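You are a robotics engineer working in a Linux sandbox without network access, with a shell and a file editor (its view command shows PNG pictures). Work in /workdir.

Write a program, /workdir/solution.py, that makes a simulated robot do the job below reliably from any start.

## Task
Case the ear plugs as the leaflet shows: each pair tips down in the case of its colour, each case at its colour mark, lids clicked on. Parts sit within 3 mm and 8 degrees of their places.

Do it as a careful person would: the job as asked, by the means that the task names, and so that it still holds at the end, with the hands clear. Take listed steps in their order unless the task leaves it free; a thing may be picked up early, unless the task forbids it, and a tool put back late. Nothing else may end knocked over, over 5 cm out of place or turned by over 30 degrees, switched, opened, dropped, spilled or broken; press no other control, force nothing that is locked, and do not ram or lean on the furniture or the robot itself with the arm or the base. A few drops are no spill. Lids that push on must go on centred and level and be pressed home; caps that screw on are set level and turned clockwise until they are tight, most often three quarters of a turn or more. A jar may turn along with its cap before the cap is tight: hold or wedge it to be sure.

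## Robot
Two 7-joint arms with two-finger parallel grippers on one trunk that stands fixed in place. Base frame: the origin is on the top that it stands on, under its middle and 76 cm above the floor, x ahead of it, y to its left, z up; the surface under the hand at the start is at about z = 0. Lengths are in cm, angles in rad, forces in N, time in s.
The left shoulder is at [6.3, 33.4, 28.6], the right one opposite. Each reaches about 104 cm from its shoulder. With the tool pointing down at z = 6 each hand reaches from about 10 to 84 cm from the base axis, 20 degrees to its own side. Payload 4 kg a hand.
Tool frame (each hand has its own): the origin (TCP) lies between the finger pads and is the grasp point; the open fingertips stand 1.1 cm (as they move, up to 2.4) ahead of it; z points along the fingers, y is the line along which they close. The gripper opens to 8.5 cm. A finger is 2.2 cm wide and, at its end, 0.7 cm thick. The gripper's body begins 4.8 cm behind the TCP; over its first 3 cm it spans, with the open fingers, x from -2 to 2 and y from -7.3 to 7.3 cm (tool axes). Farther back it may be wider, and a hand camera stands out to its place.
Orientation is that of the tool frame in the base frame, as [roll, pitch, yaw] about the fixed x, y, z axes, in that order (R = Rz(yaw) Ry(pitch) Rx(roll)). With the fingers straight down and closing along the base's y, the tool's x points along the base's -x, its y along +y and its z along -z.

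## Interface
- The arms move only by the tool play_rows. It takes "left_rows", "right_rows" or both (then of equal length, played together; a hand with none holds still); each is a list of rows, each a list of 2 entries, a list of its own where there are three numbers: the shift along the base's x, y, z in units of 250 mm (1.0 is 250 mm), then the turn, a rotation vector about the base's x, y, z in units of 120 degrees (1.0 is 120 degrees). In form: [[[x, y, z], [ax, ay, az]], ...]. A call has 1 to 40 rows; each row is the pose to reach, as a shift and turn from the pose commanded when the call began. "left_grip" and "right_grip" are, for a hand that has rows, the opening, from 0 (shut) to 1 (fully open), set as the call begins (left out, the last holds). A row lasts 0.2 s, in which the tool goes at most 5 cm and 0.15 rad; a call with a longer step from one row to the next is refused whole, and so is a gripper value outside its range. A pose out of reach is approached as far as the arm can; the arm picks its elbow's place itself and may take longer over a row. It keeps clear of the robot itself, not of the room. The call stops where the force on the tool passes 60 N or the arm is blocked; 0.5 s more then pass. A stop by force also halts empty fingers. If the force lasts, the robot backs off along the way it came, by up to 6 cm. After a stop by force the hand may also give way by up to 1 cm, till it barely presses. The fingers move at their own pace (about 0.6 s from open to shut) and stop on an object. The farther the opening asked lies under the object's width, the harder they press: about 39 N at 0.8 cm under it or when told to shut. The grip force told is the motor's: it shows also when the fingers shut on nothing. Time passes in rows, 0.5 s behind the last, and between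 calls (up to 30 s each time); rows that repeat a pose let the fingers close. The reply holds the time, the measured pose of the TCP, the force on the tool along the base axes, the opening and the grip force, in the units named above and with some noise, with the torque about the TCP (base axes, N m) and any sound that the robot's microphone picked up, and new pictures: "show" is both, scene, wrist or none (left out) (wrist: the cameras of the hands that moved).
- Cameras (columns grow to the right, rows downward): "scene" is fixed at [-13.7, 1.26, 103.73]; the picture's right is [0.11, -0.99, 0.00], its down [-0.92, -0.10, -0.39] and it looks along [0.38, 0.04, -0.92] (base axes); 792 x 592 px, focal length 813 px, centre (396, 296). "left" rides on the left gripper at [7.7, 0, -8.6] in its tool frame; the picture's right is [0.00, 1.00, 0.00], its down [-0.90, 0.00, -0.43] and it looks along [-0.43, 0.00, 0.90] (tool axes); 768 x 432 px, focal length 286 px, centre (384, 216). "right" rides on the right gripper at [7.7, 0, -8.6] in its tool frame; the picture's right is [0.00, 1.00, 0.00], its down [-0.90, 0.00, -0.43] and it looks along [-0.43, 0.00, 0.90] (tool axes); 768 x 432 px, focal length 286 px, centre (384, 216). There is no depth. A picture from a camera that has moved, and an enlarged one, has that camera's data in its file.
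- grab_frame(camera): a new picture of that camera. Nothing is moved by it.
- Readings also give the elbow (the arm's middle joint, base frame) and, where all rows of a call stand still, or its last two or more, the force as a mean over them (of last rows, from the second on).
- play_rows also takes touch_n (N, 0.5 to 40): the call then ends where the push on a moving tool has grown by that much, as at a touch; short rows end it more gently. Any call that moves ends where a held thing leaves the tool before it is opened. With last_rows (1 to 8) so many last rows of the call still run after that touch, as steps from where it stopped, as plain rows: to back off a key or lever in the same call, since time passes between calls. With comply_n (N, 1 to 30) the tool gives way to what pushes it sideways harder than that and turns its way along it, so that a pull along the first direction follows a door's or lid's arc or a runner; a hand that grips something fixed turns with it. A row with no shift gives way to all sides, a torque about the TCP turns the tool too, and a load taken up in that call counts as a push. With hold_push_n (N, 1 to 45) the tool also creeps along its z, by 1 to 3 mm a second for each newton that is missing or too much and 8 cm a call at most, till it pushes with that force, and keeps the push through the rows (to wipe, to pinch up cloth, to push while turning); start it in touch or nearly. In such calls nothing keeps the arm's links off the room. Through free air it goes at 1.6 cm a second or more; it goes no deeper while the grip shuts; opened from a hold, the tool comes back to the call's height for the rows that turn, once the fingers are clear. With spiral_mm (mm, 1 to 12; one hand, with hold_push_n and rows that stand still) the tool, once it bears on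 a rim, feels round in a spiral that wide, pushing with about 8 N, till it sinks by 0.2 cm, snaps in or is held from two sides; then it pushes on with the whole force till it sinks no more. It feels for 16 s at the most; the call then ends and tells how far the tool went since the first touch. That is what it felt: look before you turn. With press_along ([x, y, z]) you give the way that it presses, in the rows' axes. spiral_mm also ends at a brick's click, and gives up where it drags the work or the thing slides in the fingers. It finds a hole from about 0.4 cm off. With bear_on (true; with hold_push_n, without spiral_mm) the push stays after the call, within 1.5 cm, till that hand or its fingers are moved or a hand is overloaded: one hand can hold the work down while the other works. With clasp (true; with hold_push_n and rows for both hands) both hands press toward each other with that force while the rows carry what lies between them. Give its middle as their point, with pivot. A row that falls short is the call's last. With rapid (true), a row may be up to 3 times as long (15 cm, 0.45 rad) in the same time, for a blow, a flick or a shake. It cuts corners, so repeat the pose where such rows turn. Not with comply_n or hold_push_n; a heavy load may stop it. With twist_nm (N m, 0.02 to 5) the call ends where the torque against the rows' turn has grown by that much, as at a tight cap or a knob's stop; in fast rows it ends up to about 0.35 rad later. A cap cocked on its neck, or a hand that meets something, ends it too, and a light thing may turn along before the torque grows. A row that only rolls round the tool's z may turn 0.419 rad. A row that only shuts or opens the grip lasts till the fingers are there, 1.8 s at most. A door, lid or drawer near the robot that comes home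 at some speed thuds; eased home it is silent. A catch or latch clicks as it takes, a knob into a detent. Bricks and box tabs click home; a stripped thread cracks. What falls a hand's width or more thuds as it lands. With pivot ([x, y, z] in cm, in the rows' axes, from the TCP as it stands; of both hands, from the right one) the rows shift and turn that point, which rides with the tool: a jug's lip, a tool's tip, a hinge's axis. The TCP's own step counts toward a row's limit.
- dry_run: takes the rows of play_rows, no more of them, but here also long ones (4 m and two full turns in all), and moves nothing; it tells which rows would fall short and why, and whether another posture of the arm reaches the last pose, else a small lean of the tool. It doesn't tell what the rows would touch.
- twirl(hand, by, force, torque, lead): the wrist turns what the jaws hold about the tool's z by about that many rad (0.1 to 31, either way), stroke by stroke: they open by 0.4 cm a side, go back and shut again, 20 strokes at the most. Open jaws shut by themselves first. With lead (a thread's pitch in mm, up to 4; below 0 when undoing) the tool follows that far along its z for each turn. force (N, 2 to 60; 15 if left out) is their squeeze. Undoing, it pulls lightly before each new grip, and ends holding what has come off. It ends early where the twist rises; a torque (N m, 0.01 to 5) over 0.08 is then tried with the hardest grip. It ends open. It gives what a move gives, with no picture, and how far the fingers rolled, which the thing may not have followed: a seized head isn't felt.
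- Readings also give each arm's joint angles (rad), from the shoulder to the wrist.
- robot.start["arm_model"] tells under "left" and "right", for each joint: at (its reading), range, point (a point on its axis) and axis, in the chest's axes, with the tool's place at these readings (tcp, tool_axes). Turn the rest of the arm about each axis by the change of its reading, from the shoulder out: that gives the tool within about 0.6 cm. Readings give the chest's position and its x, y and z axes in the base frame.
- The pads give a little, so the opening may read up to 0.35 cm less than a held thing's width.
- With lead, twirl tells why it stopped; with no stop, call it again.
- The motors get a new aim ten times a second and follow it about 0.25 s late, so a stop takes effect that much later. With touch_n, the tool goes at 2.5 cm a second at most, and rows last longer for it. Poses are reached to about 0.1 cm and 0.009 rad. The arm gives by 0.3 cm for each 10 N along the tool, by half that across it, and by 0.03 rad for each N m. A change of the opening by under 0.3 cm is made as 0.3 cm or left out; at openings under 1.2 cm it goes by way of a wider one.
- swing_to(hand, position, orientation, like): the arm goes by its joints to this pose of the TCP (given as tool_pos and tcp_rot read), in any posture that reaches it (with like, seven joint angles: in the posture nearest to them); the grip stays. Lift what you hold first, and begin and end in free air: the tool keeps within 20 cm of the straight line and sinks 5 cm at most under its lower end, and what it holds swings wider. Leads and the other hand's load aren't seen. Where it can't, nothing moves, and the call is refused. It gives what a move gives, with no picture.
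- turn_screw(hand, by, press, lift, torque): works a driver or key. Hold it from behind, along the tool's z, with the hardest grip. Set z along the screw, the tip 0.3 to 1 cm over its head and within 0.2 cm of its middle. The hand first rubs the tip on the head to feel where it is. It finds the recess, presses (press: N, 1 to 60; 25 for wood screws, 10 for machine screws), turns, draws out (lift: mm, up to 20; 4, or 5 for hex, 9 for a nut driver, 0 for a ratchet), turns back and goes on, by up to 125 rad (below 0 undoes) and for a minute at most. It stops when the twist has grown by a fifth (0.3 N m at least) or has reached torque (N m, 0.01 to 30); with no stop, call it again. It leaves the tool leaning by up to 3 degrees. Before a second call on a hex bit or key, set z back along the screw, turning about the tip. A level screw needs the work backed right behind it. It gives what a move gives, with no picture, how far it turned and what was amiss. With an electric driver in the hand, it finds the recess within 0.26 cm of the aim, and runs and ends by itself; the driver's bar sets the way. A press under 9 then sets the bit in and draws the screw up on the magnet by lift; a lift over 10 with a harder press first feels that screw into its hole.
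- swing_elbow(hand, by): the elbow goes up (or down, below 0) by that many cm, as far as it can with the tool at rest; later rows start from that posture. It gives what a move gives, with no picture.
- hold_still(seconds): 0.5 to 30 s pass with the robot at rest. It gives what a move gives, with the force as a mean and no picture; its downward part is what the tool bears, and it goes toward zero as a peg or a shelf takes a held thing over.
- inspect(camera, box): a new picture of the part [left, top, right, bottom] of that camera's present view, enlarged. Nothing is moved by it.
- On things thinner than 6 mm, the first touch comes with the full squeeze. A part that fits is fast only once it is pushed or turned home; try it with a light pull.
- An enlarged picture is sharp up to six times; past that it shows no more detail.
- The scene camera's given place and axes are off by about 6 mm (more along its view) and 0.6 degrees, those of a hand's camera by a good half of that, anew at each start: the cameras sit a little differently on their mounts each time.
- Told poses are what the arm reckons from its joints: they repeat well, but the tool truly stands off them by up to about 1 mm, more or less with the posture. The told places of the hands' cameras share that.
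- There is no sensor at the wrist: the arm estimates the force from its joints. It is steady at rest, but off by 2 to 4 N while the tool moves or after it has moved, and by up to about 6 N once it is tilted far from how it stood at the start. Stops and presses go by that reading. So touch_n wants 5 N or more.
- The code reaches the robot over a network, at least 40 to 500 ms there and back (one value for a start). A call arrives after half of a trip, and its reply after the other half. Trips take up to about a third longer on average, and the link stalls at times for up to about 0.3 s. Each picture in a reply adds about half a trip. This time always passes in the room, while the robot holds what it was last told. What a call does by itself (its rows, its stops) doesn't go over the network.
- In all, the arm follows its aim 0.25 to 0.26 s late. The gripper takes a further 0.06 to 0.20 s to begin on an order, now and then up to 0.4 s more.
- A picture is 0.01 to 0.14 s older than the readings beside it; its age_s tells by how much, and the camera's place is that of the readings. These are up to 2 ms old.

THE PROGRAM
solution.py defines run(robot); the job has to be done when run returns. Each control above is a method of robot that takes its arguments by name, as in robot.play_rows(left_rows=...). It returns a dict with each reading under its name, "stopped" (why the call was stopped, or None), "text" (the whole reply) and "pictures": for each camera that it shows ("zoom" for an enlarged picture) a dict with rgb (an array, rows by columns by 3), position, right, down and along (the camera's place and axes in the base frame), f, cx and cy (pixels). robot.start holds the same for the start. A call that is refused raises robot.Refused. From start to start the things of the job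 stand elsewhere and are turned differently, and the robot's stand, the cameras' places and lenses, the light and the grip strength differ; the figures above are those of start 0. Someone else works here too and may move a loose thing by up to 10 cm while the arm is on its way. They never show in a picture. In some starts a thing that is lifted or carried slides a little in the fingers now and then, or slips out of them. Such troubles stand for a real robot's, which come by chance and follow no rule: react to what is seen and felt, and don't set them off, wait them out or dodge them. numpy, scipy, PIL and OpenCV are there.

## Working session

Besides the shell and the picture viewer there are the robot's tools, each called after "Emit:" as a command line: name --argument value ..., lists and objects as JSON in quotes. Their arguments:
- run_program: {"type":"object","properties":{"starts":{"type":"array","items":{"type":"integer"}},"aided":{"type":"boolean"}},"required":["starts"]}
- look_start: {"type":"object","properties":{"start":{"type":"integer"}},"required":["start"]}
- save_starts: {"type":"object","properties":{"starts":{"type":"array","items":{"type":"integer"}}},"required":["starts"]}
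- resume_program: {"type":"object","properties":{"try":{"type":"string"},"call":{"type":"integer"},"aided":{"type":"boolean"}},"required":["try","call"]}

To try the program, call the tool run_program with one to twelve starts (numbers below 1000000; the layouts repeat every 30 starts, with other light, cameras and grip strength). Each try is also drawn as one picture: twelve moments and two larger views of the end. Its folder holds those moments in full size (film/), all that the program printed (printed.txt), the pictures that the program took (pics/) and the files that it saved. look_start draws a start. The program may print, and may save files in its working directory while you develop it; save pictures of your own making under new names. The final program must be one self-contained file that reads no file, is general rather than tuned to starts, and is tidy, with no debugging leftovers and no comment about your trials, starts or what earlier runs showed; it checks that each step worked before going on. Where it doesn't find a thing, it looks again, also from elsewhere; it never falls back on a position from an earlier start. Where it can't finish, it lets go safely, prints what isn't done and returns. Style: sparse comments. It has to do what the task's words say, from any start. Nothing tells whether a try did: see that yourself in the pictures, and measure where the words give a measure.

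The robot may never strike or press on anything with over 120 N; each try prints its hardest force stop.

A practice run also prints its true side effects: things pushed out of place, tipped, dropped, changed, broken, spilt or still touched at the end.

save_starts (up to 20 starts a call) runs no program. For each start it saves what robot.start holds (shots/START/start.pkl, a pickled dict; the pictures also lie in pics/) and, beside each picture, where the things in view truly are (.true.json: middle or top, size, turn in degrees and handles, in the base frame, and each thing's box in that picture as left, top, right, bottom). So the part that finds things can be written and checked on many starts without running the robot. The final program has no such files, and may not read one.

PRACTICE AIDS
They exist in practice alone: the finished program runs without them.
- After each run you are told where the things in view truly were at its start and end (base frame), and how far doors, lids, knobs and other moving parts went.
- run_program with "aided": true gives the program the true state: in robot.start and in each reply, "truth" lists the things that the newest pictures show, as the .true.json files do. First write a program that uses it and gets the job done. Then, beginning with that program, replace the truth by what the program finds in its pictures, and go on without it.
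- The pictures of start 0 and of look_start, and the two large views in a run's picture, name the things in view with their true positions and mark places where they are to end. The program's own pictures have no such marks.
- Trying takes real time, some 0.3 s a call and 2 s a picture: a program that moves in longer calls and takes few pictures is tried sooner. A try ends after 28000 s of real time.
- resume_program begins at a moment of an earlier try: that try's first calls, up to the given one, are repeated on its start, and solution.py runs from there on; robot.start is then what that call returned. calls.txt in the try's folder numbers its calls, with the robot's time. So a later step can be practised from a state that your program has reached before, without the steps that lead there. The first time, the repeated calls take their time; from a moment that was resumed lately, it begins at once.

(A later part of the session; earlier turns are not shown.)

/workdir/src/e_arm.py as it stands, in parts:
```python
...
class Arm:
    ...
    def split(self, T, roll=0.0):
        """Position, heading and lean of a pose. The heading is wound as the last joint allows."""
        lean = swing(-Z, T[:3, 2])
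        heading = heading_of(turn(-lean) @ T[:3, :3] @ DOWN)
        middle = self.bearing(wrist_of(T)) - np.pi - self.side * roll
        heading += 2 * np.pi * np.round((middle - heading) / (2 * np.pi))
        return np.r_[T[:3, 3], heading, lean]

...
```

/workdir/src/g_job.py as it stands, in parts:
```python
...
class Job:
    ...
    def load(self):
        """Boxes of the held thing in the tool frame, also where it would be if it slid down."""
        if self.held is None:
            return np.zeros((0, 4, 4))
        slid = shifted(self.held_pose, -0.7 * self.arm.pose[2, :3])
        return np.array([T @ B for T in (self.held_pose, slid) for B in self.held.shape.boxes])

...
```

```bash
cd /workdir && wc -l src/*.py solution.py && cat mk.sh && cat src/e_arm.py
```

```text
    83 src/a_geom.py
   132 src/b_parts.py
   183 src/c_vision.py
   274 src/d_find.py
   174 src/e_arm.py
   157 src/f_plan.py
   624 src/g_job.py
    55 src/x_collect.py
   102 src/x_debug.py
    26 src/x_survey.py
  1627 solution.py
  3437 total
#!/bin/bash
cd /workdir; if [ "$1" = final ]; then cat src/[a-w]_*.py > solution.py; else cat src/[a-w]_*.py src/x_debug.py > solution.py; fi; python3 -m pyflakes solution.py 2>/dev/null | head; python3 -c "import ast;ast.parse(open('solution.py').read())"; wc -l solution.py


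# ---------------------------------------------------------------- arms

def wrist_of(T):
    return T[:3, 3] - 31.3 * T[:3, 2]


class Arm:
    def __init__(self, robot, name):
        self.robot, self.name = robot, name
        self.side = 1 if name == "left" else -1
        self.shoulder = np.add(robot.start["arm_model"][name]["point"][1], robot.start["chest position"])
        self.mount, self.fence = np.eye(4), -np.inf
        self.calibrated = self.parked = self.clicked = False
        self.read(robot.start)
        self.aim = self.pose
        self.lens = robot.start["pictures"][name]
        self.camera = inv(self.pose) @ camera_pose(self.lens)

    def read(self, reply):
        self.reply = reply
        R = Rotation.from_euler("xyz", reply[self.name + "_tcp_rot"]).as_matrix()
        self.pose = pose(reply[self.name + "_tool_pos"], R)
        self.opening = reply[self.name + "_grip_width"]
        self.joints = np.array(reply[self.name + "_joint angles"])
        self.clicked |= any(sound in str(reply.get("heard")) for sound in ("snap", "click"))

    def look(self, at=None, height=7.0):
        """A new view; given a point, it is enlarged to about that many cm round it."""
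        if at is None:
            reply = self.robot.grab_frame(camera=self.name)
        else:
            q = apply(inv(self.pose @ self.camera @ self.mount), at)
            size = np.array(self.lens["rgb"].shape[1::-1])
            half = size * np.clip(height * self.lens["f"] / q[2] / size[1], 1 / 5, 1) / 2
            middle = np.clip(q[:2] / q[2] * self.lens["f"] + size / 2, half, size - half)
            reply = self.robot.inspect(camera=self.name, box=[int(v) for v in (*(middle - half), *(middle + half))])
        return View(next(iter(reply["pictures"].values())), self)

    def bearing(self, p):
        return np.arctan2(p[1] - self.shoulder[1], p[0] - self.shoulder[0])

    def split(self, T, roll=0.0):
        """Position, heading and lean of a pose. The heading is wound as the last joint allows."""
        lean = swing(-Z, T[:3, 2])
        heading = heading_of(turn(-lean) @ T[:3, :3] @ DOWN)
        middle = self.bearing(wrist_of(T)) - np.pi - self.side * roll
        heading += 2 * np.pi * np.round((middle - heading) / (2 * np.pi))
        return np.r_[T[:3, 3], heading, lean]

    def strain(self, T):
        """0 well inside the arm's reach, 1 and more at its limits. The wrist keeps to the left of the fence."""
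        wrist = wrist_of(T)
        stretch = norm(wrist - self.shoulder)
        roll = abs(self.split(T)[3] + np.pi - self.bearing(wrist))
        return max(0, (stretch - 67) / 5.5, (31 - stretch) / 5.5, (roll - rad(145)) / rad(22),
                   1 + (self.fence - wrist[1]) / 5)

    def path(self, poses, step=4.0, turn_step=0.12):
        """Poses, a row apart, from the present aim through the given ones."""
        rows, a = [], self.split(self.aim, self.joints[6])
        for T in poses:
            d = self.split(T) - a
            if norm(d[:3]) < 12 and abs(abs(d[3]) - 2 * np.pi) < 0.3:
                d[3] -= np.sign(d[3]) * 2 * np.pi
            n = int(np.ceil(max(norm(d[:3]) / step, (abs(d[3]) + norm(d[4:])) / turn_step, 1)))
            for k in range(1, n + 1):
                q = a + d * k / n
                rows.append(pose(q[:3], turn(q[4:]) @ tool_axes(q[3])))
            a = a + d
        return rows

    def rows(self, poses):
        rows, last = [], np.zeros(3)
        for T in poses:
            v = rotvec(T[:3, :3] @ self.aim[:3, :3].T)
            last = min(v, v - 2 * np.pi * unit(v), key=lambda w: norm(w - last))
            rows.append([((T[:3, 3] - self.aim[:3, 3]) / 25).tolist(), (last / rad(120)).tolist()])
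        return {self.name + "_rows": rows}

    def reaches(self, *poses):
        try:
            return "fall short" not in self.robot.dry_run(**self.rows(self.path(poses, 30, 1.0)[:40]))["text"]
        except self.robot.Refused:
            return False

    def play(self, poses, opening=None, **options):
        """Plays one call; false if it was stopped or fell short."""
        if opening is not None:
            options[self.name + "_grip"] = float(np.clip(opening / FULL_OPENING, 0, 1))
        try:
            self.read(self.robot.play_rows(**self.rows(poses), **options))
        except self.robot.Refused as refusal:
            raise Failed(f"a move was refused: {refusal}")
        arrived = not self.reply["stopped"] and "short by" not in self.reply["text"]
        if "row's line" in self.reply["text"]:
            way = unit(poses[-1][:3, 3] - self.aim[:3, 3])
            self.aim = shifted(poses[-1], way * (way @ (self.pose - poses[-1])[:3, 3]))
        else:
            self.aim = poses[-1] if arrived and "hold_push_n" not in options else self.pose
        return arrived

    def turning(self, T):
        """How much the hand turns from the aim to a pose, above all against the arm's upright plane."""
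        a, b = (turn(-Z * self.bearing(wrist_of(S))) @ S[:3, :3] for S in (self.aim, T))
        in_room = norm(rotvec(T[:3, :3] @ self.aim[:3, :3].T))
        return max(in_room / 2, norm(rotvec(a @ b.T)) + 2 * angle(a[:, 2], b[:, 2]))

    def raise_elbow(self):
        along = unit(wrist_of(self.pose) - self.shoulder)
        out, up = (v - along * (along @ v) for v in (self.reply[self.name + "_elbow"] - self.shoulder, Z))
        rise = norm(out) * unit(up)[2] - out[2]
        if rise > 0.1 * norm(out) + 0.5:
            with contextlib.suppress(self.robot.Refused):
                self.read(self.robot.swing_elbow(hand=self.name, by=float(rise)))
                self.aim = self.pose if self.reply["stopped"] else self.aim

    def unflip(self):
        """Swings the wrist over to its usual posture, the one in which it has the headings that split reckons with."""
        if self.joints[5] < 0:
            like = self.joints * (1, 1, 1, 1, 1, -1, 1) - np.pi * np.sign(self.joints) * (0, 0, 0, 0, 1, 0, 1)
            with contextlib.suppress(self.robot.Refused):
                self.read(self.robot.swing_to(hand=self.name, position=self.reply[self.name + "_tool_pos"],
                                              orientation=self.reply[self.name + "_tcp_rot"], like=like.tolist()))
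                self.aim = self.pose

    def attempt(self, *poses, step=4.0, opening=None, **options):
        """Turns are made in stages with the elbow raised between, since they let it drift out into the room."""
        rows = self.path(poses, step)
        rows += rows[-1:]
        while rows:
            turns = [self.turning(T) for T in rows[:40]]
            n = next((k for k, a in enumerate(turns) if k and a > 1.4), len(turns))
            if max(turns) > 0.5:
                self.raise_elbow()
            if not self.play(rows[:n], opening, **options):
                return False
            rows, opening = rows[n:], None
        return True

    def move(self, *poses, **options):
        """Moves in free air. The aim is kept from drifting off the pose that the arm tells."""
        if not self.attempt(*poses, **options):
            raise Failed(f"the {self.name} arm didn't get there: {self.reply['stopped'] or 'out of reach'}")
        off = (self.pose - self.aim)[:3, 3]
        self.aim = shifted(self.aim, off * (1 if norm(off) > 0.3 else 0.25))

    def grip(self, opening):
        self.play([self.aim], opening)

    def feel_in(self, force):
        """Feels round for the opening that the held thing bears on, and pushes it in."""
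        self.play([self.aim] * 3, hold_push_n=force, spiral_mm=3, press_along=[0, 0, -1])

    def press(self, force):
        self.attempt(shifted(self.aim, -Z * force / 13), step=0.2, touch_n=force)
        self.attempt(shifted(self.aim, Z * (self.pose - self.aim)[2, 3]))

    def arc(self, start, end):
        return [pose(np.r_[self.shoulder[:2], 51] + turn(Z * a) @ X * 31, tool_axes(a - 0.75 * np.pi))
                for a in np.linspace(start, end, 6)]

    def park(self):
        """Swings the hand high up and out to its own side, out of the other arm's way."""
        if not self.parked:
            self.move(shifted(self.aim, Z * max(0, 30 - self.aim[2, 3])),
                      *self.arc(self.bearing(self.aim[:3, 3]), self.side * np.pi / 2))
            self.parked = True

    def unpark(self, toward):
        if self.parked:
            self.parked = False
            self.move(*self.arc(self.side * np.pi / 2, self.bearing(toward)))
```

```bash
cd /workdir && cat src/g_job.py
```

```text
# ---------------------------------------------------------------- the job

@dataclass(eq=False)
class Step:
    """One part to put in its place. The place is given in the stand's frame."""
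    kind: str
    colour: str
    case: str
    place: np.ndarray
    done: bool = False

    @property
    def name(self):
        return f"{self.colour} {self.kind}"


class Job:
    def __init__(self, robot):
        self.arms = [Arm(robot, "right"), Arm(robot, "left")]
        self.arm = self.stand = self.board = self.leaflet = None
        self.steps, self.loose, self.failures, self.taken = [], [], [], []
        self.held = self.held_pose = self.held_width = None
        self.stands = {}
        self.surveys = {arm: 0 for arm in self.arms}
        self.last_seen = {}

    # ---- what stands where

    def placed(self):
        return [Thing(step.kind, step.colour, self.stand @ step.place) for step in self.steps if step.done]

    def columns(self, top):
        return [pose((*arm.shoulder[:2], 0)) @ B for arm in self.arms for B in drum(4.8, (0, top))]

    def obstacles(self, spared=None, margin=0.12, gone=()):
        """Everything the hand must keep off. What lies beyond the board's surroundings counts as taken."""
        boxes = [box((-99, 199), (-199, 199), (-9, 0)), *grown(self.columns(34) + [MAST], 0.3)]
        if self.board is not None:
            beyond = self.board @ BEYOND
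            boxes += [*(beyond if spared is None else beyond[gaps(spared.boxes, beyond) > 1]),
                      *self.board @ np.array(BOARD.boxes), self.stand @ STAND.boxes[0]]
            boxes += [B for thing in self.loose + self.placed() if thing not in (spared, *gone) for B in thing.boxes]
        if self.leaflet is not None:
            boxes += [*grown(self.leaflet @ LEAFLET.boxes[0], 0.4)]
        return grown(boxes, margin)

    # ---- getting about

    def load(self):
        """Boxes of the held thing in the tool frame, also where it would be if it slid down."""
        if self.held is None:
            return np.zeros((0, 4, 4))
        slid = shifted(self.held_pose, -0.7 * self.arm.pose[2, :3])
        return np.array([T @ B for T in (self.held_pose, slid) for B in self.held.shape.boxes])

    def ways_out(self, T, body, level):
        """Lists of poses that lead from a pose to the air over the stand, where the hand may straighten up."""
        x, y = self.stand[:2, 3]

        def straight(S):
            S = pose(S[:3, 3], tool_axes(self.arm.split(T)[3]))
            return shifted(S, Z * (level - lowest(S @ body)))

        ways = [[T], [T, straight(T)]]
        for span in (10, 99):
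            over = pose((x, np.clip(T[1, 3], y - span, y + span), T[2, 3]), T[:3, :3])
            ways += [[T, over], [T, over, straight(over)]]
        return ways

    def route(self, target, opening=None, spared=None):
        """The shortest of some free ways to a pose, if need be through the air over the stand; or None."""
        arm, obstacles = self.arm, self.obstacles(spared)
        body = np.concatenate([gripper(arm.opening), gripper(opening or arm.opening), self.load()])
        routes = []
        for level in (7.5, 11, 16) if self.held is None else (4.2, 4.9, 5.6, 6.8, 7.5, 11, 16):
            ends = [shifted(T, Z * max(0, level - lowest(T @ body))) for T in (arm.aim, target)]
            for out, back in itertools.product(*(self.ways_out(T, body, level) for T in ends)):
                route = [*out, *back[::-1], target]
                routes.append((3 * level + len(route) + norm(np.diff([T[:3, 3] for T in route], axis=0)).sum(), route))

        def free(route):
            way = arm.path(route, 2.0)[len(arm.path(route[:1], 2.0)):]
            wanted = np.minimum(0.6, gaps([T @ body for T in (route[0], target)], obstacles) - 0.05)
            return (all(arm.strain(T) < 1.25 for T in way[::3])
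                    and (gaps([T @ body for T in way], obstacles) > wanted).all())

        clear = filter(free, (route for _, route in sorted(routes, key=lambda r: r[0])))
        return next((route for route in itertools.islice(clear, 30) if arm.reaches(*route)), None)

    def travel(self, target, opening=None, spared=None, offsets=()):
        """Goes to a pose in free air; given offsets, to the one beside it that leaves most room, if any will do."""
        arm, obstacles = self.arm, self.obstacles(spared)
        body = np.concatenate([gripper(arm.opening), self.load()])
        beside = [(min(1.5, gaps(T @ body, obstacles).min()), T) for T in map(partial(shifted, target), offsets)]
        beside = (T for room, T in sorted(beside, key=lambda option: -option[0])
                  if room > 0.5 and arm.strain(T) < 0.9 and arm.reaches(shifted(arm.aim, Z * 5), T))
        for T in itertools.chain(beside, [target]):
            route = self.route(T, opening, spared)
            if route is not None:
                return arm.move(*route, step=4.0 if self.held is None else 3.0, opening=opening)
        raise Failed("there is no free way")

    def over_stand(self, x, y, z, heading, lean=0):
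        return pose((self.stand[0, 3] + x, self.stand[1, 3] + y, z), tool_axes(rad(heading), rad(lean)))

    def use(self, arm):
        """Makes this arm the one at work, with the other parked."""
        if arm is not self.arm:
            self.put_arm_away()
            arm.unpark(self.stand[:3, 3])
            self.arm = arm
            arm.move(self.over_stand(1, 0, 30, 90 * arm.side))
        self.ease_wrist()
        if arm not in self.stands:
            self.calibrate()
        self.stand = self.stands[arm]

    def ease_wrist(self):
        """A hand that leans far back can flip the wrist over; that is undone high over the stand."""
        arm = self.arm
        if arm.joints[5] < 0.2 or abs(arm.joints[4]) > 1.6:
            self.travel(self.over_stand(-3, 0, 24, 90 * arm.side, 25), FULL_OPENING)
            arm.unflip()

    def put_arm_away(self):
        if not self.arm.parked:
            self.ease_wrist()
            self.travel(self.over_stand(1, 0, 24, 90 * self.arm.side), FULL_OPENING)
            self.arm.park()

    # ---- looking

    def find_stand(self):
        arm = self.arm
        for x, y in ((27, 0), (27, -12), (27, 12), (34, 0), (22, 0)):
            high = pose((x, y, max(24, arm.aim[2, 3])), tool_axes(arm.side * np.pi / 2, rad(10)))
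            arm.move(shifted(arm.aim, Z * (high[2, 3] - arm.aim[2, 3])), high, opening=FULL_OPENING)
            arm.move(shifted(high, Z * (24 - high[2, 3])))
            (stand,), score = spot_stand([arm.look()], Chart((8, 52), (-38, 38)), rad(np.arange(-24, 25, 3)))
            if score > 0.55:
                self.stand = stand
                return
        raise Failed("the stand isn't in sight")

    def calibrate(self):
        arm, home = self.arm, 90 * self.arm.side
        for height in (9.5, 11.5, 13):
            views = []
            for x, y, z, heading, lean in ((6, 8, 23, -home, 0), (0, -4, height, -home, 0), (1, 0, height + 3, 180, 0),
                                           (0, -6, height, home, 0), (2, 5, height, home, 0),
                                           (-3, 13, 16, home, 25), (6, -9, 16, home, 25)):
                T = self.over_stand(x, y * arm.side, z, heading, lean)
                if arm.reaches(T):
                    arm.move(T, opening=FULL_OPENING)
                    views.append(arm.look().without([B for thing in self.placed() for B in thing.boxes], 0.5))
            stand, score = calibrate(arm, self.stand, views)
            if score > 0.6:
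                self.stand = self.stands[arm] = stand
                arm.calibrated = True
                return views
            arm.mount = arm.mount if arm.calibrated else np.eye(4)
            self.find_stand()
        raise Failed("the hand's camera doesn't make out the stand")

    def list_steps(self, views):
        """The leaflet's order: cases, then the pairs of plugs, then the lids. The marks tell the places."""
        strength = np.zeros((4, 4))
        for view, (k, y) in itertools.product(views, enumerate(PLACES)):
            rgb, seen = view.sample(view.project([apply(self.stand, [(MARK_X, y + d, 0) for d in (-1, 0, 1)])]))
            strength[k, :3] += [np.sum(cue(rgb, colour) * seen) for colour in COLOURS[:3]]
        order = max(itertools.permutations(range(4)), key=lambda order: strength[order, range(4)].sum())
        seats = {colour: pose((POCKET_X, PLACES[k], -POCKET_DEPTH), turn(Z * np.pi / 2))
                 for colour, k in zip(COLOURS, order)}
        self.steps = [Step("case", c, c, seats[c]) for c in COLOURS]
        self.steps += [Step("plug", c, c, seats[c] @ pose((x, 0, PLUG_SEAT)))
                       for c in COLOURS for x in (HOLE_X, -HOLE_X)]
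        self.steps += [Step("lid", "clear", c, seats[c] @ pose(Z * LID_SEAT)) for c in COLOURS]

    def survey(self, arm):
        """Looks over the half of the bench across from this arm, from other places each time."""
        self.use(arm)
        turn_no, views = self.surveys[arm], []
        self.surveys[arm] += 1
        for k in range(-2, 6):
            T = self.over_stand(-3 if (k + turn_no) % 2 else 7, -arm.side * (7.5 * k - 2 + 3 * (turn_no % 3)),
                                (16, 18, 14)[turn_no % 3], 90 * arm.side, 25)
            if arm.strain(T) < 1 and arm.reaches(T):
                arm.move(T) if views else self.travel(T, FULL_OPENING)
                views.append(arm.look())
        if self.board is None:
            under_stand = self.stand @ pose((3.2, 0, BOARD_TOP - STAND_TOP))
            self.board = fit(BOARD, under_stand, views, "any", (1, 0.6, 0.3), FLAT)[0]
        if self.leaflet is None:
            self.leaflet = find_leaflet(self.stand, views)
        self.take_stock(views, np.sort(self.stand[1, 3] + arm.side * np.array([14, -52])))

    def take_stock(self, views, span):
        chart = Chart((7, self.stand[0, 3] + 27), span)
        screens = self.columns(18) + ([] if self.leaflet is None else [self.leaflet @ LEAFLET.boxes[0]])
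        over_stand = chart.covered([self.stand @ STAND.boxes[0]], 1)
        over_racks = chart.covered(self.board @ np.array(BOARD.boxes[1:]), 0.5)
        floors = [(0, ~chart.covered(screens, 0.2)), (2.2, over_stand | over_racks), (3.9, over_stand)]
        views = [view.without(screens, 0.3) for view in views]
        mark = box((MARK_X - 0.45, MARK_X + 0.45), (-2.5, 2.5), (-0.01, 0.01))
        marks = {step.colour: [self.stand @ shifted(mark, Y * step.place[1, 3])] for step in self.steps[:4]}
        found, placed = [], self.placed()
        for kind, colour in dict.fromkeys((step.kind, step.colour) for step in self.steps):
            count = self.wanted(f"{colour} {kind}")
            if count:
                lost = f"{colour} {kind}" in self.last_seen
                alike = (colour,) if kind != "lid" else ("white", "clear")
                known = [B for thing in found + placed if thing.colour in alike for B in thing.boxes]
                if kind != "case":
                    known += marks.get(colour, marks["white"] if lost else [self.stand @ STAND.boxes[0]])
                found += search(kind, colour, count, chart, [view.without(known, 0.25) for view in views],
                                floors if lost else floors[:1], lost)
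        for thing in self.loose:
            showing = [view for view in views if view.shows(thing.centre)]
            if all(norm(thing.centre - other.centre) > 1.2 for other in found) and (
                    len(showing) < 2 or thing.score > 0.6 and measure(thing, showing).score > 0.5):
                found.append(thing)
        self.loose = []
        for thing in sorted(found, key=lambda thing: -thing.score):
            doubled = thing.score < 0.6 and any(gaps(thing.boxes, other.boxes).min() < -0.2 for other in self.loose)
            if not doubled and sum(other.name == thing.name for other in self.loose) < self.wanted(thing.name):
                self.loose.append(thing)

    def wanted(self, name):
        return sum(step.name == name and not step.done for step in self.steps)

    def candidates(self, step):
        """The loose things that would do for a step. Looks for them while some are unaccounted for."""
        def known(least):
            return [thing for thing in self.loose if thing.name == step.name and thing.score > least]

        hint = self.last_seen.get(step.name)
        order = sorted(self.arms, key=lambda arm: self.surveys[arm] if hint is None
                       else arm.side * (hint[1] - self.stand[1, 3]))
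        for k, arm in enumerate(order * 3):
            if (len(known(0.5)) >= self.wanted(step.name) if k < 2 else known(0.6 if k < 4 else 0)):
                break
            self.survey(arm)
        if not known(0):
            raise Missing(f"no {step.name} is in sight")
        return known(0.6) or known(0)

    def lose(self, thing, why):
        self.last_seen[thing.name] = thing.centre
        self.loose = [other for other in self.loose if other is not thing]
        raise Failed(f"the {thing.name} {why}")

    # ---- choosing a way

    def seat_goals(self, step, grasp):
        if not grasp.seats:
            return []
        seat = self.stand @ step.place
        if step.kind != "plug":
            return [(seat @ pose(R=turn(Z * a)), 0) for a in (0, np.pi)]
        pads = lowest(grasp.pose @ fingers(grasp.width)[:2])
        drop = max(0.25, 2.05 - pads)
        closing = np.arctan2(grasp.pose[1, 1], grasp.pose[0, 1])
        return [(seat @ pose(Z * drop, turn(Z * (a - closing))), drop + 0.5 * abs(np.cos(a)))
                for a in rad((90, 270, 45, 135, 225, 315, 0, 180)) if drop < 1.15]

    def spare_goals(self, thing, spots, grasp):
        """Poses on a free spot of the board, the thing turned toward upright if it had tumbled."""
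        up, closing = thing.pose[2, :3], grasp.pose[:3, 1]
        as_it_lies = np.sign(up) * (abs(up) == abs(up).max())
        if thing.kind == "plug" and up[2] < -0.9:
            ups = [turn(closing * a) @ up for a in (0.6, -0.6)]
        elif thing.kind == "plug":
            ups = [] if grasp.seats and thing.tilt > rad(60) else [up]
        else:
            ups = [Z] if up[2] > -0.7 else [np.cross(closing, Z), np.cross(Z, closing)]
            ups += [] if as_it_lies[2] > 0 else [as_it_lies]
        goals = []
        for up, spot, a in itertools.product(ups, spots, rad((0, 90, 180, 270))):
            R = turn(swing(unit(up), Z))
            T = resting_at(spot, thing.shape, pose(R=turn(Z * (a - heading_of(R @ grasp.pose[:3, :3]))) @ R))
            tilt = angle(T[:3, :3] @ grasp.pose[:3, 2], -Z)
            if tilt < rad(62) and abs(up @ closing) < 0.2:
                awkward = 0 if thing.kind == "plug" else abs(up[0]) + 2 * abs(T[0, 2]) + 6 * (up is as_it_lies)
                goals.append((T, (tilt / rad(50)) ** 2 + awkward))
        return goals

    def free_spots(self, thing):
        obstacles = np.array([*self.obstacles(thing), *self.taken])
< truncated lines 291-333 >
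... direct in tasks():
            stand, known = self.stand, {}
            options = [plan for thing in movers for plan in self.options(thing, step if direct else None)]
            options.sort(key=lambda plan: plan.cost - 2 * plan.thing.score)
            for arm in dict.fromkeys(plan.arm for plan in options):
                own = (plan for plan in options if plan.arm is arm and (direct or self.leads_on(plan, known)))
                out_of_reach = []
                for plan in itertools.islice((plan for plan in own if id(plan.grasp) not in out_of_reach), 20):
                    self.use(arm)
                    rise = shifted(arm.aim, Z * 5)
                    pick, place = ([backed_off(T, by) for by in (7, 0, 7)]
                                   for T in (plan.pick, plan.goal @ plan.grasp.pose))
                    if not (arm.reaches(rise, *pick) and self.route(pick[0], plan.opening, plan.thing)):
                        out_of_reach.append(id(plan.grasp))
                    elif arm.reaches(rise, *pick, *place):
                        plan.goal = self.stand @ inv(stand) @ plan.goal
                        return plan, direct
        things[0].score, self.last_seen[things[0].name] = 0.45, things[0].centre
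        raise Failed(f"the {things[0].name} can't be got at")

    # ---- handling

    def line_up(self, plan):
        """Hovers over the thing and measures it from there; false if the plan no longer fits."""
        arm, thing = self.arm, plan.thing
        aside = 3.5 * unit(np.cross(plan.pick[:3, 1], Z))
        self.travel(backed_off(plan.pick, 7), plan.opening, thing, (aside, -aside))
        views = [arm.look(thing.centre, 9)]
        if thing.score < 0.6 and measure(thing, views).score < 0.6:
            self.lose(thing, "isn't where it seemed to be")
        arm.move(backed_off(plan.pick, HOVER))
        views.append(arm.look(thing.centre, 8))
        seen = measure(thing, views)
        if agreement(thing.shape, seen.pose, views[1:], thing.colour) < 0.3:
            self.lose(thing, "isn't where it was")
        planned = plan.pick
        thing.pose, thing.score = seen.pose, seen.score
        change = inv(planned) @ plan.pick
        return (norm(change[:3, 3]) < 1.2 and norm(rotvec(change[:3, :3])) < rad(14)
                and crowding(plan.pick, plan.grasp.width, plan.opening, self.obstacles(thing, 0.03)) < np.inf
                and arm.reaches(backed_off(plan.pick, HOVER), plan.pick, shifted(plan.pick, Z * 5)))

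    def take(self, plan):
        arm, thing, pick = self.arm, plan.thing, plan.pick
        arm.move(backed_off(pick, HOVER - 0.5))
        arm.attempt(backed_off(pick, 0.6), pick, step=0.45, touch_n=8)
        if norm(arm.pose[:3, 3] - pick[:3, 3]) < 0.3:
            arm.grip(0)
        least, most = (0.3, plan.opening - 0.3) if thing.kind == "plug" else plan.grasp.width + np.array([-0.45, 0.45])
        if not least < arm.opening < most:
            arm.grip(plan.opening)
            arm.move(backed_off(arm.aim, HOVER + 1), step=1.5)
            self.lose(thing, "wasn't caught")
        self.loose.remove(thing)
        self.held, self.held_pose, self.held_width = thing, inv(plan.grasp.pose), arm.opening
        self.held_pose[[0, 2], 3] = (inv(arm.pose) @ thing.pose @ plan.grasp.twist)[[0, 2], 3]
        arm.move(shifted(arm.aim, Z * HOVER), step=1.5)

    def check_hold(self):
        """Measures how the thing sits between the fingers by now."""
        arm, thing = self.arm, self.held
        if not self.holding():
            raise Failed(f"the {thing.name} slipped out")
        T = arm.pose @ self.held_pose
        view = arm.look(apply(T, Z * thing.shape.middle), 5 if thing.kind == "plug" else 8)
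        self.held_pose = inv(arm.pose) @ measure_held(thing, T, view)

    def check_stand(self):
        """Makes sure that the stand hasn't been moved, as far as it is in sight."""
        screens = [B for thing in self.placed() for B in thing.boxes] + list(self.arm.pose @ self.load())
        view = self.arm.look().without(screens, 0.2)
        if find_edges(STAND, self.stand, view, "any", 0.1)[4] > 0.25:
            stand, score = fit(STAND, self.stand, [view], "any", (0.35, 0.2, 0.12, 0.1), (1, 1, 1e-3, 1e-4, 1e-4, 0.01))
            if score < 0.4 or norm(stand[:3, 3] - self.stand[:3, 3]) > 0.3:
                self.stands = {}
                raise Failed("the stand has moved")

    def holding(self):
        return self.held is not None and self.arm.opening > 0.35 * self.held_width

    def misgripped(self):
        return self.held.kind == "plug" and self.arm.opening > WIDTH_OF_STEM + 0.13

    def height_over(self, T):
        return (self.arm.pose @ self.held_pose - T)[2, 3]

    def lower(self, T, past):
        """Lowers the held thing to a pose and a little past it, feeling for a touch."""
        arm, place = self.arm, T @ inv(self.held_pose)
        arm.move(shifted(place, Z * HOVER), step=2.0)
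        if arm.attempt(shifted(place, Z * 1.0), step=0.5, touch_n=8):
            arm.attempt(shifted(place, -Z * past), step=0.2, touch_n=8)

    def let_go(self):
        arm, thing = self.arm, self.held
        self.held = None
        arm.grip(arm.opening + 1)
        arm.move(shifted(arm.aim, Z * (HOVER + 0.5)), step=1.5)
        return thing

    def send_home(self, kind, goal, feel):
        """Lowers the held thing into its place, or so far that it will drop in; false if it doesn't get there."""
        arm = self.arm
        arm.clicked = False
        self.lower(goal, {"case": 0.15, "plug": 0.0, "lid": 0.1}[kind])
        if kind == "lid" and 0.2 < self.height_over(goal) < 0.8:
            arm.press(15)
            if feel and self.height_over(goal) > 0.3:
                arm.feel_in(15)
                self.stands = {}
        return self.height_over(goal) < {"case": 1.2, "plug": 0.7, "lid": 0.3}[kind] or arm.clicked

    def press_lid(self, goal):
        """Presses a lid home with the shut fingertips, unless it stands too high. Gives by how much it does."""
        arm = self.arm
        touch = pose(apply(goal, Z * (2 * LID.middle + fingertip(0))), tool_axes(arm.split(arm.aim)[3]))
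        arm.move(shifted(touch, Z * 1.5), step=2.0, opening=0)
        arm.attempt(shifted(touch, -Z * 0.6), step=0.2, touch_n=8)
        proud = (arm.pose - touch)[2, 3]
        if proud < 0.55:
            arm.press(32)
            if not arm.clicked:
                arm.press(40)
        proud = (arm.pose - touch)[2, 3]
        arm.move(shifted(touch, Z * 3), step=1.5)
        return proud

    def put_in(self, step, plan):
        arm = self.arm
        if self.misgripped():
            raise Failed(f"the {step.name} isn't held by its stem")
        for attempt in range(3):
            self.travel(shifted(plan.goal @ inv(self.held_pose), Z * HOVER), offsets=(-7.7 * X, 5.5 * X))
            self.check_hold()
            self.check_stand()
            if not self.send_home(step.kind, plan.goal, attempt > 0):
                on_stems = step.kind == "lid" and attempt > 0 and abs(self.height_over(plan.goal) - 1.7) < 0.3
                arm.move(shifted(arm.aim, Z * HOVER), step=1.5)
                if on_stems:
                    self.held_pose = turned_over(self.held_pose)
                    raise Failed("the lid seems to be upside down")
                continue
            thing = self.let_go()
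            thing.pose = plan.goal
            if step.kind != "lid":
                step.done = self.sits(step)
                return step.done or self.lose(thing, "doesn't sit right")
            self.loose.append(thing)
            proud = self.press_lid(plan.goal)
            if proud < (0.3 if arm.clicked else 0.1):
                self.loose.remove(thing)
                step.done = True
                return arm.clicked or print(f"The {step.case} lid is pressed down, but no click was heard.")
            thing.pose = shifted(plan.goal, Z * proud)
            arm.move(backed_off(plan.pick, HOVER + 1), opening=plan.opening)
            self.take(plan)
        self.stands = {}
        raise Failed(f"the {self.held.name} doesn't go home")

    def sits(self, step, least=0.72):
        """Whether the camera sees a case or plug in its place. A case that has lodged is taken up again."""
        seat = self.stand @ step.place
        view = self.arm.look(apply(seat, Z * (STEM if step.kind == "plug" else CASE).middle), 7)
        if step.kind == "plug":
            slide = (0.3, 0.3, 1e-3, 1e-4, 1e-4, 1e-4)
            hole = fit(HOLE, seat, [view], "any", (0.4, 0.25, 0.15, 0.1), slide)[0]
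            T, score = fit(STEM, hole, [view], "any", (0.25, 0.15, 0.1, 0.07), slide)
            return score > least and norm(T[:3, 3] - hole[:3, 3]) < 0.3
        case = Thing("case", step.colour, *fit(CASE_TOP, seat, [view], step.colour, (0.6, 0.4, 0.25, 0.15, 0.1, 0.07),
                                               (0.5, 0.5, 0.5, 0.2, 0.2, 0.05)))
        off = case.pose[:3, 3] - seat[:3, 3]
        if case.score > 0.55 and (case.tilt > rad(5) or off[2] > 0.35 or norm(off[:2]) > 0.42):
            inward = case.pose[:3, 2] if case.tilt > rad(7) else -off
            step.place = inv(self.stand) @ shifted(seat, 0.13 * unit(inward * (1, 1, 0)))
            self.loose.append(case)
            raise Failed(f"the {case.name} lodged on the pocket's rim")
        return case.score > 0.55

    def sits_after_all(self, step):
        """Has a fresh look at the place of a case or plug that went missing close to it."""
        seat, hint = self.stand @ step.place, self.last_seen.get(step.name)
        if step.kind == "lid" or hint is None or norm(hint[:2] - seat[:2, 3]) > 4:
            return False
        if any(thing.name == step.name and norm(thing.centre[:2] - seat[:2, 3]) < 4 for thing in self.loose):
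            return False
        self.stands = {}
        self.use(self.arm)
        poses = [pose(apply(self.stand @ step.place, Z * 8.5), tool_axes(rad(heading), rad(lean)))
                 for heading in (90 * self.arm.side, -90 * self.arm.side, 180) for lean in (0, 15)]
        self.travel(min(poses, key=self.arm.strain), 3.0)
        return self.sits(step, 0.82) or step.kind == "plug" and self.clear_hole(step)

    def clear_hole(self, step):
        """Shuts the fingers over a hole, since a plug that lies on a case of its own colour hardly shows."""
        arm, seat = self.arm, self.stand @ step.place
        T = min((pose(apply(seat, Z * (2.05 + fingertip(0))), tool_axes(rad(a))) for a in (90, 270)), key=arm.strain)
        self.travel(shifted(T, Z * HOVER), 4.5)
        if arm.attempt(T, step=0.45, touch_n=8):
            arm.grip(0)
        if 0.3 < arm.opening < 4:
            self.held, self.held_width = Thing("plug", step.colour, seat, 0.55), arm.opening
            self.held_pose = inv(arm.pose) @ seat
        arm.move(shifted(T, Z * HOVER), step=1.5)
        if self.held is not None:
            raise Failed(f"the {step.name} lay askew on its case")

    def put_aside(self, goal):
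        shape = self.held.shape
        self.travel(shifted(goal @ inv(self.held_pose), Z * HOVER))
        self.check_hold()
        goal = resting_at(spot_under(shape, goal), shape, self.arm.aim @ self.held_pose)
        self.lower(goal, 0.15)
        if self.height_over(goal) > 1:
            self.arm.move(shifted(self.arm.aim, Z * HOVER), step=1.5)
            self.taken.append(pose(goal[:3, 3]) @ box((-2, 2), (-2, 2), (0, 2.5)))
            raise Failed("the spare spot is taken")
        thing = self.let_go()
        thing.pose = goal
        self.loose.append(tidied(thing))

    def recover(self):
        """Empties the hand, setting down what it holds, and raises it."""
        arm, thing = self.arm, self.held
        if self.holding():
            T = arm.pose @ self.held_pose
            if self.misgripped() and abs(T[2, 2]) > 0.9:  # perhaps upside down; set down askew, it topples
                T = pose(R=turn(arm.pose[:3, 1] * (0.5 if arm.pose[2, 0] < 0.2 else -0.5))) @ T
            for goal in [resting_at(spot, thing.shape, T) for spot in self.free_spots(thing)] + [thing.pose]:
                with contextlib.suppress(Failed):
                    if self.holding():
                        self.put_aside(goal)
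        if self.held is not None:
            if self.holding():
                arm.attempt(shifted(arm.aim, -Z * arm.aim[2, 3]), step=0.5, touch_n=7)
            self.last_seen[thing.name], self.held = arm.pose[:3, 3], None
            arm.grip(arm.opening + 1)
        if not arm.parked:
            up = shifted(arm.aim, Z * max(0, 12 - arm.aim[2, 3]))
            inward = np.cross(Z, unit(self.stand[:3, 3] - up[:3, 3]))
            leaning = (pose(up[:3, 3], turn(inward * a) @ up[:3, :3]) for a in (0, 0.15, 0.3, -0.15))
            arm.attempt(next(filter(arm.reaches, leaning), up), step=2.0)

    def carry_out(self, step):
        self.failures, mishap = [], False
        for attempt in range(12):
            plan = None
            try:
                for twin in self.steps:
                    if mishap and twin.name == step.name and not twin.done:
                        twin.done = self.sits_after_all(twin)
                mishap = False
                if not step.done:
                    plan, direct = self.choose(step, aside_first=len(self.failures) > 1 and attempt % 4 == 3)
                    if self.line_up(plan):
                        self.take(plan)
                        self.put_in(step, plan) if direct else self.put_aside(plan.goal)
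            except Failed as failure:
                print(f"{step.case} {step.kind}: {failure}")
                mishap = plan is not None
                self.failures += [plan] if mishap else []
                self.recover()
                if isinstance(failure, Missing):
                    return
            if step.done:
                return

    def work(self):
        self.arms[1].park()
        self.find_stand()
        self.arm.fence = self.stand[1, 3] - 32  # keeps the forearm off what stands to the right
        self.list_steps(self.calibrate())
        self.survey(self.arm)
        for kind in SHAPES:
            for k, step in 2 * [(k, step) for k, step in enumerate(self.steps) if step.kind == kind]:
                due = all(other.done for other in self.steps[:k] if other.case == step.case and other.kind != kind)
                if due and not step.done:
                    self.carry_out(step)
            self.stands = {}
        self.put_arm_away()


def run(robot):
    job = Job(robot)
    try:
        job.work()
    except Exception as failure:
        print(f"Stopped: {failure}.")
            job.recover()
    undone = [f"{step.case} {step.kind}" for step in job.steps if not step.done]
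    print("Not done: " + (", ".join(undone) or "everything") if undone or not job.steps else "All done.")
```

```bash
cd /workdir && python3 - <<'E'
import pickle,glob,numpy as np
np.set_printoptions(precision=2,suppress=True,linewidth=200)
s=pickle.load(open('shots/0/start.pkl','rb'))
for a in ('left','right'):
    m=s['arm_model'][a]
    print(a,{k:(np.array(v) if k!='x' else v) for k,v in m.items()})
for f in sorted(glob.glob('shots/*/start.pkl'),key=lambda f:int(f.split('/')[1])):
    s=pickle.load(open(f,'rb'))
    q=np.array(s['left_joint angles'])
    if q[1]<0.1 or abs(q[2])>1.5 or q[6]>0:
        print(f.split('/')[1],q,np.array(s['left_tool_pos']),np.array(s['left_elbow']),np.array(s['left_tcp_rot']))
E
sed -n 285,336p src/g_job.py
```

```text
left {'at': array([ 0.59,  0.39,  1.25,  1.56, -0.37,  1.46, -2.46]), 'range': array([[-3.05,  3.05],
       [-2.2 ,  2.2 ],
       [-3.05,  3.05],
       [ 0.03,  2.53],
       [-3.05,  3.05],
       [-2.04,  2.04],
       [-3.05,  3.05]]), 'point': array([[  6.  ,  33.  , -12.83],
       [  6.3 ,  33.45,   0.  ],
       [ 13.27,  29.53,  19.47],
       [ 20.24,  24.6 ,  38.71],
       [ 36.7 ,  37.15,  36.16],
       [ 44.89,  43.76,  34.99],
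       [ 44.92,  43.77,  18.24]]), 'axis': array([[ 0.  ,  0.  , -1.  ],
       [ 0.56,  0.83,  0.  ],
       [ 0.31, -0.21,  0.93],
       [-0.56,  0.75,  0.36],
       [ 0.77,  0.63, -0.11],
       [-0.63,  0.78,  0.  ],
       [ 0.  ,  0.  , -1.  ]]), 'slides': array([False, False, False, False, False, False, False]), 'tcp': array([44.94, 43.8 ,  4.04]), 'tool_axes': array([[-1.,  0., -0.],
       [ 0.,  1.,  0.],
       [ 0.,  0., -1.]])}
right {'at': array([ 0.71,  0.34, -0.08,  1.54,  0.03,  1.26,  2.35]), 'range': array([[-3.05,  3.05],
       [-2.2 ,  2.2 ],
       [-3.05,  3.05],
       [ 0.03,  2.53],
       [-3.05,  3.05],
       [-2.04,  2.04],
       [-3.05,  3.05]]), 'point': array([[  6.  , -33.  , -12.83],
       [  6.35, -33.41,   0.  ],
       [ 12.14, -29.29,  19.82],
       [ 17.06, -24.23,  39.64],
       [ 30.52,  -9.61,  33.31],
       [ 37.57,  -2.4 ,  30.08],
       [ 37.55,  -2.37,  13.34]]), 'axis': array([[ 0.  ,  0.  ,  1.  ],
       [-0.65,  0.76,  0.  ],
       [-0.26, -0.22, -0.94],
       [-0.71,  0.71,  0.03],
       [-0.67, -0.68,  0.3 ],
       [-0.71,  0.7 ,  0.  ],
       [ 0.  , -0.  ,  1.  ]]), 'slides': array([False, False, False, False, False, False, False]), 'tcp': array([37.54, -2.36, -0.87]), 'tool_axes': array([[-1.,  0.,  0.],
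       [ 0.,  1.,  0.],
       [-0.,  0., -1.]])}
3 [-0.96  0.5  -1.35  1.77  0.51  1.29  2.62] [42.42 34.   26.47] [16.41 49.59 65.91] [3.14 0.   3.14]
4 [-0.94  0.53 -1.47  1.64  0.53  1.46  2.57] [43.23 32.96 31.02] [17.3  50.49 65.17] [ 3.14  0.   -3.14]
8 [-0.87  0.53 -1.43  1.6   0.53  1.48  2.55] [44.21 31.64 31.58] [18.49 49.59 65.19] [ 3.14  0.   -3.14]
21 [ 0.01  0.03 -0.2   1.67  0.01  1.44  2.94] [37.55 26.56 35.65] [ 7.11 33.52 70.6 ] [ 3.14  0.   -3.14]
24 [-0.76  0.48 -1.29  1.55  0.47  1.46  2.59] [45.49 29.88 32.01] [19.1  46.8  66.09] [-3.14  0.   -3.14]
202 [-2.26 -0.64 -1.21  1.75 -0.6   1.64 -2.06] [36.98 39.87 32.69] [21.59 12.51 61.89] [-3.14  0.   -3.14]
204 [-0.74  0.49 -1.15  1.54  0.45  1.4   2.7 ] [47.52 32.95 30.01] [19.61 46.71 66.  ] [ 3.14  0.   -3.14]
903 [-0.87  0.52 -1.41  1.62  0.52  1.44  2.56] [44.14 31.78 30.69] [18.29 49.39 65.3 ] [3.14 0.   3.14]
907 [-0.83  0.64 -1.48  1.67  0.65  1.44  2.41] [44.84 30.74 28.01] [21.9  51.91 62.71] [3.14 0.   3.14]
908 [ 1.96 -0.59  1.37  1.64  0.58  1.62  2.53] [41.31 35.43 34.93] [15.68 53.79 63.91] [-3.14  0.   -3.14]
910 [ 1.89 -0.74  1.2   1.76  0.69  1.68  2.41] [38.73 38.21 32.67] [15.79 59.3  59.9 ] [ 3.14  0.   -3.14]
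924 [ 1.94 -0.66  1.38  1.82  0.65  1.49  2.47] [40.42 36.32 29.09] [16.2  56.22 62.21] [-3.14  0.   -3.14]
928 [-0.22  0.08  0.41  1.63 -0.03  1.44 -2.52] [34.95 52.06 35.41] [ 9.3  34.3  70.51] [3.14 0.   3.14]
931 [ 2.09 -0.77  1.36  1.78  0.75  1.56  2.32] [42.33 34.13 28.45] [21.2  57.49 59.19] [-3.14  0.   -3.14]
933 [ 2.14 -0.76  1.37  1.73  0.74  1.58  2.32] [43.28 33.07 29.52] [22.21 56.49 59.49] [-3.14  0.   -3.14]
938 [ 2.   -0.49  1.25  1.71  0.46  1.6   2.35] [36.73 27.49 36.11] [15.   50.1  66.02] [ 3.14 -0.   -3.14]
                awkward = 0 if thing.kind == "plug" else abs(up[0]) + 2 * abs(T[0, 2]) + 6 * (up is as_it_lies)
                goals.append((T, (tilt / rad(50)) ** 2 + awkward))
        return goals

    def free_spots(self, thing):
        obstacles = np.array([*self.obstacles(thing), *self.taken])
        spots = [apply(self.board, (x, y, 0)) for x in (-7, -3, 1, 5) for y in range(-30, 31, 3)
                 if any(count and arm.side * y <= 0 for arm, count in self.surveys.items())]
        room = [gaps(pose(spot) @ box((-2.5, 2.5), (-2.5, 2.5), (FAR, FAR + 1)), obstacles).min() for spot in spots]
        costs = 0.01 * norm(spots - self.stand[:3, 3]) - np.round(room, 1)
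        return [spots[k] for k in np.argsort(costs)[:3]]

    def reluctance(self, arm, pick):
        """The cost of changing arms, and of trying again much the same as has failed."""
        changes = [inv(pick) @ plan.pick for plan in self.failures if plan.arm is arm]
        return 1.5 * (arm is not self.arm) + sum(norm(T[:3, 3]) < 3 and norm(rotvec(T[:3, :3])) < 0.5 for T in changes)

    def leads_on(self, plan, known):
        """Whether a plug that is put aside can be seated from there. One with its tip up will topple."""
        thing, key = plan.thing, tuple(plan.goal[:3, 2:].round(1).flat)
        if thing.kind == "plug" and thing.tilt < rad(105) and key not in known:
            step = next(step for step in self.steps if step.name == thing.name and not step.done)
            ways = plans(tidied(Thing(thing.kind, thing.colour, plan.goal)), partial(self.seat_goals, step),
                         self.obstacles(thing), self.arms, lambda *_: 0)
            known[key] = len({id(way.grasp) for way in ways}) > 3
        return known.get(key, True)

    def options(self, thing, step=None, gone=()):
        """Plans that take a thing to a step's place or, with no step, to a spare spot."""
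        goals = partial(self.seat_goals, step) if step else partial(self.spare_goals, thing, self.free_spots(thing))
        return plans(thing, goals, self.obstacles(thing, gone=gone), self.arms, self.reluctance)

    def in_the_way(self, thing):
        """The parts next to a thing, the nearest first, if it could be taken with them gone."""
        near = [other for other in self.loose if other is not thing and norm(other.centre - thing.centre) < 8]
        near.sort(key=lambda other: norm(other.centre - thing.centre))
        return near if near and self.options(thing, gone=near) else []

    def choose(self, step, aside_first):
        """The best plan that an arm can carry out, and whether it ends in the step's place."""
        things, seat = self.candidates(step), Thing(step.kind, step.colour, self.stand @ step.place)
        things = [thing for thing in self.loose if gaps(thing.boxes, seat.boxes).min() < 0.4] or things

        def tasks():
            for direct in (not aside_first, aside_first):
                yield [thing for thing in things if thing.name == step.name or not direct], direct
            yield from (([other], False) for thing in things for other in self.in_the_way(thing))

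        for movers, direct in tasks():
            stand, known = self.stand, {}
            options = [plan for thing in movers for plan in self.options(thing, step if direct else None)]
            options.sort(key=lambda plan: plan.cost - 2 * plan.thing.score)
```

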